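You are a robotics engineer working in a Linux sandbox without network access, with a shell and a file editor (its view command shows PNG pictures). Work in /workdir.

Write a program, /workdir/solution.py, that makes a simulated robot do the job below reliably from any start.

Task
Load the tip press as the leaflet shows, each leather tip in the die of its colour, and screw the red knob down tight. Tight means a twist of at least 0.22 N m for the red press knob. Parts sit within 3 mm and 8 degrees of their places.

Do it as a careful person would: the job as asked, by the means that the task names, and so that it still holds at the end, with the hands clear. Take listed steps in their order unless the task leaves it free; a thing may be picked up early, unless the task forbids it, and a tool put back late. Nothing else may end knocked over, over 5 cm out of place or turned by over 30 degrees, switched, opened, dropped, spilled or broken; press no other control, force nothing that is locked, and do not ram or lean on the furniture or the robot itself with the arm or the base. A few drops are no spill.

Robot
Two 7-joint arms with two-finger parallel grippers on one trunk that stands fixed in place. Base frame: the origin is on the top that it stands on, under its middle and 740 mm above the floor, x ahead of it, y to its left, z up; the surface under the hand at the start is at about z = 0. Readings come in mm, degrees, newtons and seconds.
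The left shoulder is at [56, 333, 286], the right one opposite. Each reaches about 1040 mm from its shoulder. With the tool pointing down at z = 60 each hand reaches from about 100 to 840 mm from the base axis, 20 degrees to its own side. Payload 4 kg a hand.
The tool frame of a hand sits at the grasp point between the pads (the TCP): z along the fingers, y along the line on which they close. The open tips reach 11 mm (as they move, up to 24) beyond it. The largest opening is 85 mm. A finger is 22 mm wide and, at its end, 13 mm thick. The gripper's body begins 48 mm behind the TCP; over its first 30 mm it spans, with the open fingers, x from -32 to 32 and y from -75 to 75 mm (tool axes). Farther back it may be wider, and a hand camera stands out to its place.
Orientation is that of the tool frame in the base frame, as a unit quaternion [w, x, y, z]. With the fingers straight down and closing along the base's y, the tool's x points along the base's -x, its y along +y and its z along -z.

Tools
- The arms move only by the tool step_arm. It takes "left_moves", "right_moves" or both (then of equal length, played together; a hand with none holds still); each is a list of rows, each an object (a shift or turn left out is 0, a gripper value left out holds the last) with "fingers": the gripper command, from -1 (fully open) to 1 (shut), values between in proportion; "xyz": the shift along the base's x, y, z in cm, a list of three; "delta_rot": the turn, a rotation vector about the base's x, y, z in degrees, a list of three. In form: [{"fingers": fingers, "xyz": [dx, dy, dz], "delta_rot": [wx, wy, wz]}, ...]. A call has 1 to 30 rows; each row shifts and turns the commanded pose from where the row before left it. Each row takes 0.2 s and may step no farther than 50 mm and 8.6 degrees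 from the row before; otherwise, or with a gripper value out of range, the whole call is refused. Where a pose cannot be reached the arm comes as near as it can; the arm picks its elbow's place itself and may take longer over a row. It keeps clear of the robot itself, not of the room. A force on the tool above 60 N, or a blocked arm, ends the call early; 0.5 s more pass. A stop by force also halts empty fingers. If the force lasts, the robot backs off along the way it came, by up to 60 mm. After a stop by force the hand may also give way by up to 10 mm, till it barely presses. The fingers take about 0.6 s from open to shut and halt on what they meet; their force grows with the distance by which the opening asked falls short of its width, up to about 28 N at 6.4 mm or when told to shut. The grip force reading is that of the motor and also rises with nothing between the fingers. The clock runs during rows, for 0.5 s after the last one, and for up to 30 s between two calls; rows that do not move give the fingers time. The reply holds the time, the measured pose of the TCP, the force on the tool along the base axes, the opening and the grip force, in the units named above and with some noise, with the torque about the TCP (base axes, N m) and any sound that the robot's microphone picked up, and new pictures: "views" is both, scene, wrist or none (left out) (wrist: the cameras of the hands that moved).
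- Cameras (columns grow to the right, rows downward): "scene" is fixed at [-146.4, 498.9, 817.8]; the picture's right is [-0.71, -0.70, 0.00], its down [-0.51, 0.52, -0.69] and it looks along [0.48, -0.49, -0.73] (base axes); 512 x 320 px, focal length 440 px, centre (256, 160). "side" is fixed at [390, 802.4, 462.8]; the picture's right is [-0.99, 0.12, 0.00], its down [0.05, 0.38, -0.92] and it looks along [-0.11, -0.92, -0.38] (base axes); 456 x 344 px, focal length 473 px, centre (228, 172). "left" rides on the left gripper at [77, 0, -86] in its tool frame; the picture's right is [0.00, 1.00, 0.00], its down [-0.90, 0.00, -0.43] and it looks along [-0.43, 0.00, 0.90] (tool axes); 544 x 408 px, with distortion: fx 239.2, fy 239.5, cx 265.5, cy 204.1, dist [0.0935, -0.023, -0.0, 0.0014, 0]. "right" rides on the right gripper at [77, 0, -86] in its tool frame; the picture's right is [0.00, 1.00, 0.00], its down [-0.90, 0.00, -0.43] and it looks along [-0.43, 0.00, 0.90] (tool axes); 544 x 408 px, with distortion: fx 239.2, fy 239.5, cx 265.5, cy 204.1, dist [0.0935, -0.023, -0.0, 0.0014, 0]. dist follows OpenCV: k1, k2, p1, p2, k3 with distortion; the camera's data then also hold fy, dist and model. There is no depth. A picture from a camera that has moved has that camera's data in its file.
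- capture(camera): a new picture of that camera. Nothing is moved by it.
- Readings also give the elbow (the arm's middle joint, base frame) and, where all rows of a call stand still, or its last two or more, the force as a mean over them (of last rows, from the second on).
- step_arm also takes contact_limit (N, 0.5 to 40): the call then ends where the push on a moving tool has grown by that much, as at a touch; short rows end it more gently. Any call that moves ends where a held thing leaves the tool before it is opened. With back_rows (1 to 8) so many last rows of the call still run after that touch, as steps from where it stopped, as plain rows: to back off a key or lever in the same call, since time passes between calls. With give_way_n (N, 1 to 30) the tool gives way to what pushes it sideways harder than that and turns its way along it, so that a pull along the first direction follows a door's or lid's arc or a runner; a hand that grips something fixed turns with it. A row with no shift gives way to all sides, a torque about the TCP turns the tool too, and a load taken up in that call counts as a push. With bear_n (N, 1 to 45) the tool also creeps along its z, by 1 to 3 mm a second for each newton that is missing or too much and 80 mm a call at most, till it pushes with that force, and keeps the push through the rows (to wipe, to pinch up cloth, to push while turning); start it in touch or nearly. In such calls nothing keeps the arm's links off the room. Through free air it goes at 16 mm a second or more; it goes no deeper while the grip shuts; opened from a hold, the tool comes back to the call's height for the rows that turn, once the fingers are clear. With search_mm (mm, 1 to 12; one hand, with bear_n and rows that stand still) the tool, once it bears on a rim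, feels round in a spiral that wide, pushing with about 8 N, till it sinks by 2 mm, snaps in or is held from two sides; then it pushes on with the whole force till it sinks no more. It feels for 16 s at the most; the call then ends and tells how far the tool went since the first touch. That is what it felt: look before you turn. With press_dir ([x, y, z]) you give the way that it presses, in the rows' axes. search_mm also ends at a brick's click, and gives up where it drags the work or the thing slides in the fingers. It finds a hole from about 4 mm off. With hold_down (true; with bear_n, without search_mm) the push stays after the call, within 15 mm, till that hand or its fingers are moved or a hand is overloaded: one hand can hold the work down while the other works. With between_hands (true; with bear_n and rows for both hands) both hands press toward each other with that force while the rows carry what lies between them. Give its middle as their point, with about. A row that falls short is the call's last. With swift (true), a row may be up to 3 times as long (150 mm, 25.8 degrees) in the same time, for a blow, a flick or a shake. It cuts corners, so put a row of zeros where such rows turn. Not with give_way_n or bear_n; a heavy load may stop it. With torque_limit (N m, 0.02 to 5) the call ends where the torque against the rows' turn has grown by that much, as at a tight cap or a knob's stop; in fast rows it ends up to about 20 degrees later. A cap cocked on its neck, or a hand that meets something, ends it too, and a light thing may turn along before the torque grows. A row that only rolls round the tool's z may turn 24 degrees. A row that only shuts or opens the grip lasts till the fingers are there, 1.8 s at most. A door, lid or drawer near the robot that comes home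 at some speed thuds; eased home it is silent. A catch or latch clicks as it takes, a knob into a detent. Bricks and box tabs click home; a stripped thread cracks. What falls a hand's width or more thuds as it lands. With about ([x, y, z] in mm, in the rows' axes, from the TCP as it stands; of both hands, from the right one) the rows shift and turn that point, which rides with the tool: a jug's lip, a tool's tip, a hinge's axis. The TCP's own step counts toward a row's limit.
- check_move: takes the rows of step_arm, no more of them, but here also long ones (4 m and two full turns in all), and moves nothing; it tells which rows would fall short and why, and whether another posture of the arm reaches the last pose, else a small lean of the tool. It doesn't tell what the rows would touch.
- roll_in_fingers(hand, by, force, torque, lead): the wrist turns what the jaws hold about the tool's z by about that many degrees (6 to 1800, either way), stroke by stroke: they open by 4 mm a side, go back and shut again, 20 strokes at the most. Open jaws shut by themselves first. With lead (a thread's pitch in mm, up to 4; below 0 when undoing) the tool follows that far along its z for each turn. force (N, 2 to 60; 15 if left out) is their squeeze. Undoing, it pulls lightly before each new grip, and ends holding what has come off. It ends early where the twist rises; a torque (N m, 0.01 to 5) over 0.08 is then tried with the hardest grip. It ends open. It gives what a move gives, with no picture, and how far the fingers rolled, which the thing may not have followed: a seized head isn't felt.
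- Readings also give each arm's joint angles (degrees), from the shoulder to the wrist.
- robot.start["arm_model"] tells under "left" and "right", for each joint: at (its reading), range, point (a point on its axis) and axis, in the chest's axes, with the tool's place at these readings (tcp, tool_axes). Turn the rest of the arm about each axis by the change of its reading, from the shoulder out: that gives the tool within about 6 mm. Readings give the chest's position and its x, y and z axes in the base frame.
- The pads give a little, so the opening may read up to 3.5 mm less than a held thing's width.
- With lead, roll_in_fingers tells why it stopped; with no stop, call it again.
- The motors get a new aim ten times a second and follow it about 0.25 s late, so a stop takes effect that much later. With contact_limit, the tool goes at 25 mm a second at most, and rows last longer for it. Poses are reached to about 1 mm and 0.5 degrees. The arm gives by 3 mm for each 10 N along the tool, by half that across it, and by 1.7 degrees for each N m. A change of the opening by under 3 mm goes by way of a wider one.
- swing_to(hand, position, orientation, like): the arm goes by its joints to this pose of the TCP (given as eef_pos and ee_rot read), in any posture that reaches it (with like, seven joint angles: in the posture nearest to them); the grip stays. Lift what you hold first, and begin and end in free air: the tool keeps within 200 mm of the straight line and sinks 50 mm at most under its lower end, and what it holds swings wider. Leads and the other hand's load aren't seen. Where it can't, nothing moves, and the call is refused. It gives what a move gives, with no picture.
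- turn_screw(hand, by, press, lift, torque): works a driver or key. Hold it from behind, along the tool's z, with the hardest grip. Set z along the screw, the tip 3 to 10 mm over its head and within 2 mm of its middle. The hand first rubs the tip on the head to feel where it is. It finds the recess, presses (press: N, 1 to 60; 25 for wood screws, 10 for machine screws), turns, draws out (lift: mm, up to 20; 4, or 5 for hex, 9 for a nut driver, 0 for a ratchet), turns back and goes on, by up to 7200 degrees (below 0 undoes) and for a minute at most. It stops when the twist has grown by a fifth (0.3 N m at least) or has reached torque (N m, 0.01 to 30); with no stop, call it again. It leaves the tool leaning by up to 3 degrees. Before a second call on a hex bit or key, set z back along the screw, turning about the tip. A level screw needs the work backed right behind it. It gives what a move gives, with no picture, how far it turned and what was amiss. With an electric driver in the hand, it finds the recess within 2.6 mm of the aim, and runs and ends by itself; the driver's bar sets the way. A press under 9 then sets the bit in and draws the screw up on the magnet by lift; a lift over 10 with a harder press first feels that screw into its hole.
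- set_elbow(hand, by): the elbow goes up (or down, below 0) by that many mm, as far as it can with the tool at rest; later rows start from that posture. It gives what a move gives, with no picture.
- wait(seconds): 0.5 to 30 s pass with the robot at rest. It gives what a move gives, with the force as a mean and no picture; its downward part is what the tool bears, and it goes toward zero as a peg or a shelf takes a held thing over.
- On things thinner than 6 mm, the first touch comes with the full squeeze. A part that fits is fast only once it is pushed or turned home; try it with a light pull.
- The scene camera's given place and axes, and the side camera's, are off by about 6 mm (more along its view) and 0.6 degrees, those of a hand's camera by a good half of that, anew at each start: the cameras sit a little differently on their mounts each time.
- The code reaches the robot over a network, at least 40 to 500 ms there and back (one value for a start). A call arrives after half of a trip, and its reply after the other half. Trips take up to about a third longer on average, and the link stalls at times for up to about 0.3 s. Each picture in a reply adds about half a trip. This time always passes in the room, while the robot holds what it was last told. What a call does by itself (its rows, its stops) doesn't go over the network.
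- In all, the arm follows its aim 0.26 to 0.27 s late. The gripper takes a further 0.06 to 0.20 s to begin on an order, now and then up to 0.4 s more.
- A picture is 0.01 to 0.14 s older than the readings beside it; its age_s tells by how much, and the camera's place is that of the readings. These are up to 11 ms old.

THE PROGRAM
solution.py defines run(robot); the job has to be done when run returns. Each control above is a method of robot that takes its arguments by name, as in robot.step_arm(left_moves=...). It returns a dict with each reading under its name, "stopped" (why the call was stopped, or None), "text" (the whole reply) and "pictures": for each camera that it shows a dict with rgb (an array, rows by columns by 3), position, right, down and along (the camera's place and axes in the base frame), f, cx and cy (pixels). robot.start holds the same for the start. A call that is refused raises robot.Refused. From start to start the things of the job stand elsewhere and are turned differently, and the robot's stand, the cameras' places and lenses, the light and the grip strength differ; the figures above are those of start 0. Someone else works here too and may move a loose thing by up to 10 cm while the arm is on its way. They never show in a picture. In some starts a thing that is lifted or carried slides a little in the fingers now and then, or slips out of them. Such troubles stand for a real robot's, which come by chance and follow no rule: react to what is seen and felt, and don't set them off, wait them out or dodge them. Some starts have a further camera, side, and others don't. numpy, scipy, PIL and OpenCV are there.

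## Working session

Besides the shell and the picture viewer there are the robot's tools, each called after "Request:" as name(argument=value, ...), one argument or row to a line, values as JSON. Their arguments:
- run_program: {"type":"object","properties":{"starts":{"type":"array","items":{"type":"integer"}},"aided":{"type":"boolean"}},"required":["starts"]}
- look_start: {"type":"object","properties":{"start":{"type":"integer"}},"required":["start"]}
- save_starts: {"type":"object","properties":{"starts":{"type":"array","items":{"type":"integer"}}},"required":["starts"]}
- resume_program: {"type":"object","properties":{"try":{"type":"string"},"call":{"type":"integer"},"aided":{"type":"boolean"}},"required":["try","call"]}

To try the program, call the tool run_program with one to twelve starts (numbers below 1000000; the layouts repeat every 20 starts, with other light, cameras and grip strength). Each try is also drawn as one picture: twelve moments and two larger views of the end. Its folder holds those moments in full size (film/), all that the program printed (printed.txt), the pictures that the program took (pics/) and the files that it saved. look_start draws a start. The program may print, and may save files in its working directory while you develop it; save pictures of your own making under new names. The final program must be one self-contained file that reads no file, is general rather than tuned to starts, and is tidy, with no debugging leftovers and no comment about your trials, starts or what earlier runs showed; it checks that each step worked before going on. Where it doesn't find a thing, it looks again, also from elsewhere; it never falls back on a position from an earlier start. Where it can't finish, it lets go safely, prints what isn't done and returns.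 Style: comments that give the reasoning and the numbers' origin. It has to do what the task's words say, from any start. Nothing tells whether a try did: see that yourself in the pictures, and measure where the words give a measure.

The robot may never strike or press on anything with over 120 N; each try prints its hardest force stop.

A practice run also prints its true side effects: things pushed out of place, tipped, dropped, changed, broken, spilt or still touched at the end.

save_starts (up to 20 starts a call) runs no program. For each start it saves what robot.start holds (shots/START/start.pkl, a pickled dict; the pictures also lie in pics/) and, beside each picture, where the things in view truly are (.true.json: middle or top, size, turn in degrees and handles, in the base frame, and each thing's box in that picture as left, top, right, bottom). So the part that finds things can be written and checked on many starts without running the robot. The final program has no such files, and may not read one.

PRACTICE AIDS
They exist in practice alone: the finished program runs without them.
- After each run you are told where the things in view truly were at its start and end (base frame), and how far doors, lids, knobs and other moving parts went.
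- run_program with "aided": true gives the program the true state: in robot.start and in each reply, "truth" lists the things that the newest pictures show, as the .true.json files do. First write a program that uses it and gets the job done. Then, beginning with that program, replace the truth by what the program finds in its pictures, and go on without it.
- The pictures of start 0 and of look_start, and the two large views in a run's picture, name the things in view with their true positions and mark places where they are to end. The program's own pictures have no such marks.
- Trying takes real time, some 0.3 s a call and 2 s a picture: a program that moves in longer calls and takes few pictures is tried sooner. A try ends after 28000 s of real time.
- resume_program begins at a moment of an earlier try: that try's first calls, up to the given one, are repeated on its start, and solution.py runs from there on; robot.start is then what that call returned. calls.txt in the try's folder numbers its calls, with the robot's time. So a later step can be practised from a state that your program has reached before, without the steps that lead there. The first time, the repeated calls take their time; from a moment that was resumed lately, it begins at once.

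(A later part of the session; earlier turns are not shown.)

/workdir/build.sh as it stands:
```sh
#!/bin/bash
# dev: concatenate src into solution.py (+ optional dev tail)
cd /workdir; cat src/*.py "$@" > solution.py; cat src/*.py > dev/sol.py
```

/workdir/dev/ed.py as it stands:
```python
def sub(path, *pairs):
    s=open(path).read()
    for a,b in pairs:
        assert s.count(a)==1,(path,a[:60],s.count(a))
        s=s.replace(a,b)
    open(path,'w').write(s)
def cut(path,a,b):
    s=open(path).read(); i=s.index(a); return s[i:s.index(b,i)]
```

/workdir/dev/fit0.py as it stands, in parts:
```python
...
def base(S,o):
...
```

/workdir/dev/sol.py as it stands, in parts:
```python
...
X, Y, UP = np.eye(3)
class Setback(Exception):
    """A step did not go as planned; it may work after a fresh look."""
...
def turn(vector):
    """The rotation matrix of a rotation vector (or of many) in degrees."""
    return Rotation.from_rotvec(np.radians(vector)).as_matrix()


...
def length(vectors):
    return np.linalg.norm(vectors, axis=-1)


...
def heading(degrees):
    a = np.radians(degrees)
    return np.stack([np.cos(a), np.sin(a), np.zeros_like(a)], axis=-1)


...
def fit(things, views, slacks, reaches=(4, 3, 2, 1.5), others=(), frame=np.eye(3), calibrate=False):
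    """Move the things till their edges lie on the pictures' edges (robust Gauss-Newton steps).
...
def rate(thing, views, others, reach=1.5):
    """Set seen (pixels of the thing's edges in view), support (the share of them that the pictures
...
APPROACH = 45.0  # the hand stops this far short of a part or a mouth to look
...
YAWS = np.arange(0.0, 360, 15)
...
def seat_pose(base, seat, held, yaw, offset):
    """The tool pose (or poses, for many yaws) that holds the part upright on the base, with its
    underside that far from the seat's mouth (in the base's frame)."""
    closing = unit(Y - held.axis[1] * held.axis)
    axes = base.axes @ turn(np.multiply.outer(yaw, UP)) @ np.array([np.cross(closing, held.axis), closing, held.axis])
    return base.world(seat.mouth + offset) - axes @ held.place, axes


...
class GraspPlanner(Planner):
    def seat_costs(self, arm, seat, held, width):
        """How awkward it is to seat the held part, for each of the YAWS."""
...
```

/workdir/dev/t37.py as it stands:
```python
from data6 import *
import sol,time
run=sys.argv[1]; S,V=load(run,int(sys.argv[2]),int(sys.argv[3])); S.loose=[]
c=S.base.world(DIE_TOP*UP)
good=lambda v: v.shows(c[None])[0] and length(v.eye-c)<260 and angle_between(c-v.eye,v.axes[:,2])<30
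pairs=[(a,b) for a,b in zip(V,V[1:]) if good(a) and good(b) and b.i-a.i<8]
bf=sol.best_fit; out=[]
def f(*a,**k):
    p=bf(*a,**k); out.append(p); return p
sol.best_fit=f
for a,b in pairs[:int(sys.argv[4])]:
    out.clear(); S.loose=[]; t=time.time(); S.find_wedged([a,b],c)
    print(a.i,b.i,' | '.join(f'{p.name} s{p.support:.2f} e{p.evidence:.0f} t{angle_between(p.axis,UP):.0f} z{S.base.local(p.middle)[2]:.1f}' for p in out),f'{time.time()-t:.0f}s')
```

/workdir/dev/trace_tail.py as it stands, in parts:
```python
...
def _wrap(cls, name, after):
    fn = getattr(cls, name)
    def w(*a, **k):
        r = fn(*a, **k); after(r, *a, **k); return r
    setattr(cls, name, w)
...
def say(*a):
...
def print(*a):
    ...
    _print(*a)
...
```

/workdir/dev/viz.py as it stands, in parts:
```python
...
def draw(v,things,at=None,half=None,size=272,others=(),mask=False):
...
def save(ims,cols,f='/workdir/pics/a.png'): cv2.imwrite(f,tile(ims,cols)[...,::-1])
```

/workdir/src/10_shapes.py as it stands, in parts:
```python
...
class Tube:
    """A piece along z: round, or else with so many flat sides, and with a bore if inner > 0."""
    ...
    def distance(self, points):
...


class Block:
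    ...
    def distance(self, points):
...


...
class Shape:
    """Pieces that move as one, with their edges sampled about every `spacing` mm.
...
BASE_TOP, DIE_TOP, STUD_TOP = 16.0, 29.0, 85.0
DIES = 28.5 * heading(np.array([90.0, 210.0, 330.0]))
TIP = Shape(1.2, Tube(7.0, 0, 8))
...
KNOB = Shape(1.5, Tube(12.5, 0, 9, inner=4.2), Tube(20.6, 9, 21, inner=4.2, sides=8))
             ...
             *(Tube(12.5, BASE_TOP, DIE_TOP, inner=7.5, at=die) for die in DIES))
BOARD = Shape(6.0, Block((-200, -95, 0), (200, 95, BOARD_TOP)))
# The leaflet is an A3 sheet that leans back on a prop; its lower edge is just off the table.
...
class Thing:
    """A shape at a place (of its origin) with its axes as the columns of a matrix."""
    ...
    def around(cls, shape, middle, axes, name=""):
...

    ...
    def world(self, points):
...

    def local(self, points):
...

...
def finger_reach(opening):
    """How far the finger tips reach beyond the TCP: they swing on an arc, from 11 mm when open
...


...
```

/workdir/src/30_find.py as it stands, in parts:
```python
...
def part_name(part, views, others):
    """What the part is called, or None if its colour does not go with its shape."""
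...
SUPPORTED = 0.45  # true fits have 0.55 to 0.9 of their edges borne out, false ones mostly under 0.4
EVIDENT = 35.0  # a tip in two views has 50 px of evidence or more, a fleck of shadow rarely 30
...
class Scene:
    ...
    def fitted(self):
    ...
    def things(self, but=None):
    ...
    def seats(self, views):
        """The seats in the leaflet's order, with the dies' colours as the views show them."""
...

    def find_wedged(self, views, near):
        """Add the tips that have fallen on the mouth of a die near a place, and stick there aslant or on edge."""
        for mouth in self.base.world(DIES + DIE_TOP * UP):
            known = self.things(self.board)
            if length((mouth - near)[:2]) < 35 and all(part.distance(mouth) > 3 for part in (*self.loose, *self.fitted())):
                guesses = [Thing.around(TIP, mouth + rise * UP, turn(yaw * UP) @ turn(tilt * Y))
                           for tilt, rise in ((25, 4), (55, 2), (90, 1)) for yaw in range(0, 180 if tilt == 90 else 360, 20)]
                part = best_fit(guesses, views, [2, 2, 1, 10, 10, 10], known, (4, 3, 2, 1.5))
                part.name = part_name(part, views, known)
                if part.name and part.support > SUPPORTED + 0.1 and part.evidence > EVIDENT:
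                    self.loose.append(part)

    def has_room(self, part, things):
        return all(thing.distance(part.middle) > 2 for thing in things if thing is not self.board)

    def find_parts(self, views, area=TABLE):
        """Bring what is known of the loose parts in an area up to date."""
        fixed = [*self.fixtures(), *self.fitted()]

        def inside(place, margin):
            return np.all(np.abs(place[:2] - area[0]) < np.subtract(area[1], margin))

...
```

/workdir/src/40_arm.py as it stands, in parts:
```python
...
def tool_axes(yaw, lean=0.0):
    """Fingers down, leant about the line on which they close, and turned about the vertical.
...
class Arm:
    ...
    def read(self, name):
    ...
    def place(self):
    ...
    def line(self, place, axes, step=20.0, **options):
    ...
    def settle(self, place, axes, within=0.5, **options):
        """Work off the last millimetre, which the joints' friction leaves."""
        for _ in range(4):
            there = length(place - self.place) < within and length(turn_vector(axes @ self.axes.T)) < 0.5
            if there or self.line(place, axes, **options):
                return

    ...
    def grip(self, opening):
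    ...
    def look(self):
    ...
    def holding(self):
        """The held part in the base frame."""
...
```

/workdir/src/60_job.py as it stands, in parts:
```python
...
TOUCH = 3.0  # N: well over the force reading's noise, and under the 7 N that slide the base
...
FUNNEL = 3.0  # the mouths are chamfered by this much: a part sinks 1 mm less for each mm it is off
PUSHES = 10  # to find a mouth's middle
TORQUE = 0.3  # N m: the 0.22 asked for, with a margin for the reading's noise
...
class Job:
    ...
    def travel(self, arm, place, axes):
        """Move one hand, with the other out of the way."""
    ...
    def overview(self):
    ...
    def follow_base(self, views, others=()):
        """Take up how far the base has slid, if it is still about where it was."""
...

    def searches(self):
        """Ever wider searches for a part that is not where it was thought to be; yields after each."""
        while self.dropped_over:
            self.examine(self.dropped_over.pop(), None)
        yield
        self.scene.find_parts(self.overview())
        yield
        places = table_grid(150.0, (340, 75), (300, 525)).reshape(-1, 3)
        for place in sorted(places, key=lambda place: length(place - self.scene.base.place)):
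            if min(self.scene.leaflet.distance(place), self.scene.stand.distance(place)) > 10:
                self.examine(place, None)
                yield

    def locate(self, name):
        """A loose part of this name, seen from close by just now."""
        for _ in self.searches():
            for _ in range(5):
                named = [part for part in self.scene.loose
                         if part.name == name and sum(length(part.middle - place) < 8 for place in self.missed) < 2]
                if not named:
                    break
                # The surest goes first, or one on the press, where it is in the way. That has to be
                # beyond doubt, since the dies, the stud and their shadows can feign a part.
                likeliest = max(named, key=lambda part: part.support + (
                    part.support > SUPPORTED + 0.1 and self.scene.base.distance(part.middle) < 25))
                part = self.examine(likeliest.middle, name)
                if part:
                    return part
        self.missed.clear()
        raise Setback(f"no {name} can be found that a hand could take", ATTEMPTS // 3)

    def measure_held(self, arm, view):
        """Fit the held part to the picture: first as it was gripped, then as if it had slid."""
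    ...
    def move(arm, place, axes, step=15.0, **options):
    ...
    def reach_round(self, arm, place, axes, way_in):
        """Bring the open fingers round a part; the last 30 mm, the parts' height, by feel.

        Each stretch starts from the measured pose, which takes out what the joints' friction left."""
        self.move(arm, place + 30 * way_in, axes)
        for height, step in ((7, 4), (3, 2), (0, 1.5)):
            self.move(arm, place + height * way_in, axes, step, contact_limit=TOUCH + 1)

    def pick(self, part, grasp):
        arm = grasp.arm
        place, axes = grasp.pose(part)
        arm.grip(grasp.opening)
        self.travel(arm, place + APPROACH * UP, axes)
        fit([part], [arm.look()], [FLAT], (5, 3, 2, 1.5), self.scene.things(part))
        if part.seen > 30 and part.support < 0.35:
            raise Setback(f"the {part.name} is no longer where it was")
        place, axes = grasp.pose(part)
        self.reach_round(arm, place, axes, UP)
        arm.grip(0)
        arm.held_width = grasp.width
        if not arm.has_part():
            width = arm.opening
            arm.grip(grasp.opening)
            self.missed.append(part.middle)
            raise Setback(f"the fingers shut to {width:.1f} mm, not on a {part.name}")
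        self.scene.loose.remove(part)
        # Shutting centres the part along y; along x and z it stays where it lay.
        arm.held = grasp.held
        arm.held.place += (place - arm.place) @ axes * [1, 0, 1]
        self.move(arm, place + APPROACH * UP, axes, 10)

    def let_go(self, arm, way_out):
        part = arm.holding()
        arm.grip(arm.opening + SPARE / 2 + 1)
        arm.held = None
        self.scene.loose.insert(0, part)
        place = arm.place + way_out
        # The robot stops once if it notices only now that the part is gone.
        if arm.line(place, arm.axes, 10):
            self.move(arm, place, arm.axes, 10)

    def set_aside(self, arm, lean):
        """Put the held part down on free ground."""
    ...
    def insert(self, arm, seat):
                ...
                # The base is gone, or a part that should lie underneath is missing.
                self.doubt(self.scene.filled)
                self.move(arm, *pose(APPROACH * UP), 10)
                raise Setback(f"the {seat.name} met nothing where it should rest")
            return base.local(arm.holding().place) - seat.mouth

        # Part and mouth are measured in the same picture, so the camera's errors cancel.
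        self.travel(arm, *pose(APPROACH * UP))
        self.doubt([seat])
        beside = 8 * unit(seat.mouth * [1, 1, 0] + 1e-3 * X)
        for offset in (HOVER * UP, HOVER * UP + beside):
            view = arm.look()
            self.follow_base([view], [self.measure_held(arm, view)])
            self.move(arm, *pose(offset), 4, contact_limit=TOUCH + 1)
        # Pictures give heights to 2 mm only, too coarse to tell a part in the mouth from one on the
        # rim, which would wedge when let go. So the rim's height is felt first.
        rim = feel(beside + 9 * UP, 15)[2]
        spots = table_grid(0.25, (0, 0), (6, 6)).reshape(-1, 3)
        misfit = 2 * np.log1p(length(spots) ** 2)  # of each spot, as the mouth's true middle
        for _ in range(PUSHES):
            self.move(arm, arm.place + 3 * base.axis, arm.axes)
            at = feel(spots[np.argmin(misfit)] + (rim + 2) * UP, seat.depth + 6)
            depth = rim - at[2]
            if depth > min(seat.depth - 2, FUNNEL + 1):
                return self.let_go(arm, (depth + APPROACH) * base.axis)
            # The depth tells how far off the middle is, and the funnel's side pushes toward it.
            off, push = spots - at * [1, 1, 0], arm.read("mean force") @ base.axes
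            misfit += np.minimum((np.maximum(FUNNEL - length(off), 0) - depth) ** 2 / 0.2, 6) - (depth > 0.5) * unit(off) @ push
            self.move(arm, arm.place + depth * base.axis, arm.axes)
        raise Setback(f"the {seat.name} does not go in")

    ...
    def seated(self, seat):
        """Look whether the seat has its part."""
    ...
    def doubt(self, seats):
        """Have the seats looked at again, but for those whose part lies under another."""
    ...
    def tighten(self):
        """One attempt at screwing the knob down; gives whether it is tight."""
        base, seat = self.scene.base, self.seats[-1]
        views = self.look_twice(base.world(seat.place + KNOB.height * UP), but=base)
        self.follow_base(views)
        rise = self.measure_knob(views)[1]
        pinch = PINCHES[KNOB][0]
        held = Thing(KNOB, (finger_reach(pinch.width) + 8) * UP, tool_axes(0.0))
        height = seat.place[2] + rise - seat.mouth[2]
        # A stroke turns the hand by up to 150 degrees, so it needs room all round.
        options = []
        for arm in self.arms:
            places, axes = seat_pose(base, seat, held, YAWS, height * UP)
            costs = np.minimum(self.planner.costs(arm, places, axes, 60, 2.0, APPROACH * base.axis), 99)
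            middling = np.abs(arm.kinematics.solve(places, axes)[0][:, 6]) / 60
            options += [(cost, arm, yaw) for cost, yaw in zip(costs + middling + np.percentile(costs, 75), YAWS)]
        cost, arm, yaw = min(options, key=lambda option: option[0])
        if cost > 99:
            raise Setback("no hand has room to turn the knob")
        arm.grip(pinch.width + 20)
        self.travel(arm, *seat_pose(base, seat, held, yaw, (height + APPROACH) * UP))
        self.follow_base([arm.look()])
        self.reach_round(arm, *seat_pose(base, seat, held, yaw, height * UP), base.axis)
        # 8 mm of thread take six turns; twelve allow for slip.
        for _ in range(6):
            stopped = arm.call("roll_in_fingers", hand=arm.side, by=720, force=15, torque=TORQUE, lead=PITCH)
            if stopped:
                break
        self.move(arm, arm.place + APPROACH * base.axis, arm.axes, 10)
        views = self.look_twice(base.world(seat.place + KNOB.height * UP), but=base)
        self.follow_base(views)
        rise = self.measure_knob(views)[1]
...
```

```bash
cd /workdir; PYTHONPATH=dev python3 - <<'E'
from ed import *
cut('src/30_find.py','    def find_wedged','    def has_room')
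sub('src/30_find.py',
('''    def has_room(self, part, things):''','''    def find_wedged(self, views, near):
        """Add the tips that have fallen on the mouth of a die near a place, and stick there aslant or on edge."""
        for foot, mouth in zip(self.base.world(DIES), self.base.world(DIES + DIE_TOP * UP)):
            known, die = self.things(self.board), Thing(DIE, foot, self.base.axes)
            if length((mouth - near)[:2]) > 35 or any(part.distance(mouth) < 3 for part in (*self.loose, *self.fitted())):
                continue
            fit([die], views, [[1, 1, 1, 0.1, 0.1, 0.1]], (2, 1.5))
            bare = die.evidence
            guesses = [Thing.around(TIP, die.world((DIE_TOP + rise) * UP), turn(yaw * UP) @ turn(tilt * Y))
                       for tilt, rise in ((25, 4), (55, 2), (90, 1)) for yaw in range(0, 180 if tilt == 90 else 360, 20)]
            for guess in guesses:
                fit([guess], views, [[1.5, 1.5, 0.5, 5, 5, 10]], (3, 2, 1.5), known)
                # The die's own rings would do for a tip's edges, so what the tip covers of them is taken off.
                rate(die, views, [guess])
                guess.evidence += die.evidence - bare
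            part = max(guesses, key=lambda guess: guess.evidence)
            part.name = part_name(part, views, known)
            if part.name and part.support > SUPPORTED and part.evidence > EVIDENT:
                self.loose.append(part)

    def has_room(self, part, things):'''))
sub('src/10_shapes.py',('BOARD = Shape','DIE = Shape(1.2, Tube(12.5, BASE_TOP, DIE_TOP, inner=7.5))\nBOARD = Shape'))
sub('dev/t37.py',("""bf=sol.best_fit; out=[]
def f(*a,**k):
    p=bf(*a,**k); out.append(p); return p
sol.best_fit=f""","""bf=sol.part_name; out=[]; ims=[]
def f(p,*a,**k):
    out.append(p); return bf(p,*a,**k)
sol.part_name=f"""))
E
cat >> dev/t37.py <<'E'
    p=max(out,key=lambda p:p.evidence); ims+=[draw(v,[p],p.middle,20,200,[S.base]) for v in (a,b)]
save(ims[-12:],6)
E
./build.sh dev/log_tail.py dev/trace_tail.py; cd dev; python3 t37.py 027_start137 45 800 12
```

```text
45 48 brown tip s0.72 e19 t54 z31.8 | blue tip s0.65 e17 t24 z33.8 | black tip s0.61 e26 t53 z31.7 8s
48 52 brown tip s0.71 e22 t50 z30.7 | blue tip s0.70 e22 t53 z31.1 | black tip s0.64 e20 t98 z30.4 8s
60 63 brown tip s0.71 e22 t21 z32.7 | blue tip s0.68 e13 t25 z33.0 | black tip s0.56 e13 t53 z31.2 8s
63 66 brown tip s0.72 e22 t95 z30.4 | blue tip s0.78 e26 t52 z31.2 | black tip s0.62 e24 t52 z31.2 8s
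109 114 brown tip s0.64 e15 t56 z31.0 | None s0.77 e33 t20 z33.1 | brown tip s0.67 e49 t32 z33.3 8s
150 154 brown tip s0.73 e29 t89 z30.3 | blue tip s0.65 e17 t49 z31.1 | brown tip s0.79 e62 t26 z33.3 8s
371 375 brown tip s0.58 e38 t59 z31.2 | blue tip s0.66 e21 t22 z32.8 | brown tip s0.72 e54 t26 z33.0 8s
606 610 brown tip s0.58 e33 t59 z31.1 | blue tip s0.70 e28 t25 z31.8 | brown tip s0.70 e54 t26 z32.7 8s
```

View /workdir/pics/a.png

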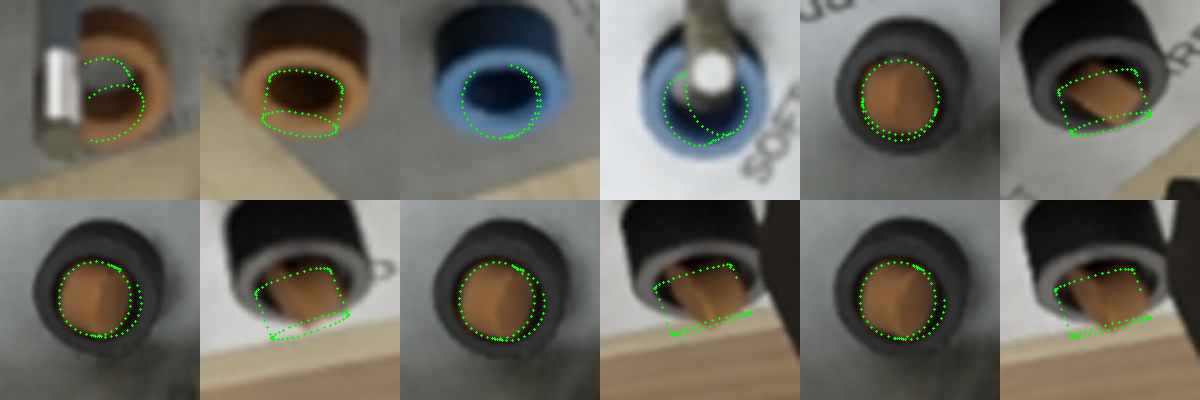

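```bash
cd /workdir; PYTHONPATH=dev python3 - <<'E'
from ed import *
cut('src/30_find.py','    def find_wedged','    def has_room')
sub('src/10_shapes.py',('DIE = Shape(1.2, Tube(12.5, BASE_TOP, DIE_TOP, inner=7.5))\n',''))
sub('src/60_job.py',
('''    def searches(self):
''','''    def searches(self, name):
'''),
('''        self.scene.find_parts(self.overview())
        yield
''','''        self.scene.find_parts(self.overview())
        yield
        seat = next(seat for seat in self.seats if seat.name == name and seat not in self.scene.filled)
        if seat.shape is TIP and any(self.clear_mouth(die, name) for die in self.seats[:len(DIES)]):
            yield
        elif self.seated(seat):
            self.scene.filled.append(seat)
            raise Setback(f"the {name} has fallen into its seat")
'''),
('for _ in self.searches():','for _ in self.searches(name):'),
('''        Each stretch starts from the measured pose, which takes out what the joints' friction left."""
        self.move(arm, place + 30 * way_in, axes)
        for height, step in ((7, 4), (3, 2), (0, 1.5)):
            self.move(arm, place + height * way_in, axes, step, contact_limit=TOUCH + 1)
''','''        Each stretch starts from the measured pose, which takes out what the joints' friction left."""
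        self.move(arm, place + 30 * way_in, axes)
        for height, step in ((7, 4), (3, 2)):
            self.move(arm, place + height * way_in, axes, step, contact_limit=TOUCH + 1)
        arm.settle(place, axes, within=0.7, contact_limit=TOUCH + 1)

    def reach_seat(self, arm, seat, gauge, yaw, height, opening):
        """Bring the open fingers to where they would hold the gauge that high over a seat's mouth."""
        base = self.scene.base
        arm.grip(opening)
        self.travel(arm, *seat_pose(base, seat, gauge, yaw, (height + APPROACH) * UP))
        self.follow_base([arm.look()])
        self.reach_round(arm, *seat_pose(base, seat, gauge, yaw, height * UP), base.axis)

    def clear_mouth(self, seat, name):
        """Set aside the tip that may have fallen on this die; gives whether there was one.

        It would stick on edge, half above the rim, which is too little to fit edges to. So the fingers
        shut 1 mm over the rim, in two directions: from most they turn it and catch it by its faces."""
        base = self.scene.base
        gauge, height, opening = Thing(TIP, finger_reach(TIP.height) * UP, tool_axes(0.0)), RIM_FELT + 1, 24.0
        places, axes = seat_pose(base, seat, gauge, YAWS, height * UP)
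        costs = np.array([self.planner.costs(arm, places, axes, opening, 1.0, APPROACH * base.axis) for arm in self.arms])
        pairs = np.add.outer(costs.min(0), costs.min(0)) + 12 * np.cos(np.radians(np.subtract.outer(YAWS, YAWS))) ** 2
        for i in np.unravel_index(np.argmin(pairs), pairs.shape) if np.isfinite(pairs.min()) else ():
            arm = self.arms[np.argmin(costs[:, i])]
            self.reach_seat(arm, seat, gauge, YAWS[i], height, opening)
            arm.grip(0)
            if arm.opening > TIP.height - 3.5:
                arm.held, arm.held_width = Thing.around(TIP, gauge.place + UP, turn(90 * X), name), arm.opening
            else:
                arm.grip(opening)
            self.move(arm, arm.place + APPROACH * base.axis, arm.axes, 5)
            if arm.held:
                self.set_aside(arm, 0)
                return True
        return False
'''),
('''        self.doubt([seat])
        beside''','''        beside'''),
('''                return self.let_go(arm, (depth''','''                self.doubt([seat])
                return self.let_go(arm, (depth'''),
('''        held = Thing(KNOB, (finger_reach(pinch.width) + 8) * UP, tool_axes(0.0))
''','''        gauge = Thing(KNOB, (finger_reach(pinch.width) + 8) * UP, tool_axes(0.0))
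'''),
('places, axes = seat_pose(base, seat, held, YAWS, height * UP)','places, axes = seat_pose(base, seat, gauge, YAWS, height * UP)'),
('''        arm.grip(pinch.width + 20)
        self.travel(arm, *seat_pose(base, seat, held, yaw, (height + APPROACH) * UP))
        self.follow_base([arm.look()])
        self.reach_round(arm, *seat_pose(base, seat, held, yaw, height * UP), base.axis)
''','''        self.reach_seat(arm, seat, gauge, yaw, height, pinch.width + 20)
'''),
('''                arm.held = None
                if self.scene.base.distance(under) < 60:  # it may have knocked others out
                    self.doubt([seat for seat in self.scene.filled if seat.shape is not TIP])
''','''                if self.scene.base.distance(under) < 60:  # it may have knocked others out, or fallen into a seat
                    self.doubt([seat for seat in self.seats if seat.shape is not TIP
                                and (seat in self.scene.filled or seat.name == arm.held.name)])
                arm.held = None
'''),
('''PUSHES = 10''','''RIM_FELT = 1.6  # a die's rim is felt about this much higher than the pictures put it
PUSHES = 10'''))
sub('src/40_arm.py',('if there or self.line(place, axes, **options):','if there or self.line(place, axes, 1.5, **options):'))
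E
grep -n "settle" src/*.py
cat > dev/sab_tail.py <<'E'

# ---- dev sabotage: drop parts on the press to practise the recovery
import random
PLAN = eval(open('/workdir/dev/sab_plan.txt').read()) if False else SAB
_ins2 = Job.insert
_done = set()
def ins2(J, arm, seat):
    k = J.seats.index(seat); rng = random.Random(int(J.scene.base.place[0] * 1000) + k)
    if k in PLAN and k not in _done:
        _done.add(k); mode = PLAN[k]; base = J.scene.base
        to = J.seats[rng.randrange(3)] if mode == 'rim' else seat
        off = {'rim': lambda: rng.uniform(3.5, 6.5) * heading(rng.uniform(0, 360)) + 6 * UP,
               'top': lambda: -seat.mouth * [1, 1, 0] + rng.uniform(15, 45) * heading(rng.uniform(0, 360)) + (100 - seat.mouth[2]) * UP}[mode]()
        costs = J.planner.seat_costs(arm, to, arm.held, arm.held_width); yaw = YAWS[np.argmin(costs)]
        J.travel(arm, *seat_pose(base, to, arm.held, yaw, off + 40 * UP))
        v = arm.look(); J.follow_base([v], [J.measure_held(arm, v)])
        arm.line(*seat_pose(base, to, arm.held, yaw, off), 4, contact_limit=3)
        say('SABOTAGE', seat.name, mode, 'over', to.name, base.local(arm.holding().place))
        arm.grip(arm.opening + 9); arm.line(arm.place + 30 * UP, arm.axes)
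        raise Setback('sabotage')
    return _ins2(J, arm, seat)
Job.insert = ins2
_wrap(Job, 'clear_mouth', lambda r, J, s, n: say('clear_mouth', s.name, r))
_fill = Job.fill
def fill2(J, seat):
    if J.seats.index(seat) > max(PLAN): raise SystemExit
    return _fill(J, seat)
Job.fill = fill2
_run2 = run
def run(robot):
    try: _run2(robot)
    except SystemExit: print('recovered from all')
E
sed -i "s/^PLAN = .*/PLAN = SAB/" dev/sab_tail.py; echo "SAB = {0:'rim',1:'rim',2:'rim'}" > /tmp/sab.py; ./build.sh dev/log_tail.py dev/trace_tail.py /tmp/sab.py dev/sab_tail.py; python3 -c "import solution"
```

```text
src/40_arm.py:134:    def settle(self, place, axes, within=0.5, **options):
src/60_job.py:199:        arm.settle(place, axes, within=0.7, contact_limit=TOUCH + 1)
src/60_job.py:289:            arm.settle(*pose(start), within=0.4, contact_limit=TOUCH)
```

```bash
cd /workdir && ls && ls runs | tail -5 && wc -l src/* && cat build.sh && cat dev/sab_tail.py
```

```text
build.sh
dev
dumplog.py
explore_lib.py
mont.py
pics
runs
shots
solution.py
src
start0
truthlist.py
027_start142
027_start146
027_start150
027_start159
v019.py
   57 src/00_head.py
  202 src/10_shapes.py
  169 src/20_view.py
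  353 src/30_find.py
  174 src/40_arm.py
  118 src/50_plan.py
  175 src/55_grasp.py
  517 src/60_job.py
    9 src/70_run.py
 1774 total
#!/bin/bash
# dev: concatenate src into solution.py (+ optional dev tail)
cd /workdir; cat src/*.py "$@" > solution.py; cat src/*.py > dev/sol.py

# ---- dev sabotage: drop parts on the press to practise the recovery
import random
PLAN = SAB
_ins2 = Job.insert
_done = set()
def ins2(J, arm, seat):
    k = J.seats.index(seat); rng = random.Random(int(J.scene.base.place[0] * 1000) + k)
    if k in PLAN and k not in _done:
        _done.add(k); mode = PLAN[k]; base = J.scene.base
        to = J.seats[rng.randrange(3)] if mode == 'rim' else seat
        off = {'rim': lambda: rng.uniform(3.5, 6.5) * heading(rng.uniform(0, 360)) + 6 * UP,
               'top': lambda: -seat.mouth * [1, 1, 0] + rng.uniform(15, 45) * heading(rng.uniform(0, 360)) + (100 - seat.mouth[2]) * UP}[mode]()
        costs = J.planner.seat_costs(arm, to, arm.held, arm.held_width); yaw = YAWS[np.argmin(costs)]
        J.travel(arm, *seat_pose(base, to, arm.held, yaw, off + 40 * UP))
        v = arm.look(); J.follow_base([v], [J.measure_held(arm, v)])
        arm.line(*seat_pose(base, to, arm.held, yaw, off), 4, contact_limit=3)
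        say('SABOTAGE', seat.name, mode, 'over', to.name, base.local(arm.holding().place))
        arm.grip(arm.opening + 9); arm.line(arm.place + 30 * UP, arm.axes)
        raise Setback('sabotage')
    return _ins2(J, arm, seat)
Job.insert = ins2
_wrap(Job, 'clear_mouth', lambda r, J, s, n: say('clear_mouth', s.name, r))
_fill = Job.fill
def fill2(J, seat):
    if J.seats.index(seat) > max(PLAN): raise SystemExit
    return _fill(J, seat)
Job.fill = fill2
_run2 = run
def run(robot):
    try: _run2(robot)
    except SystemExit: print('recovered from all')
```

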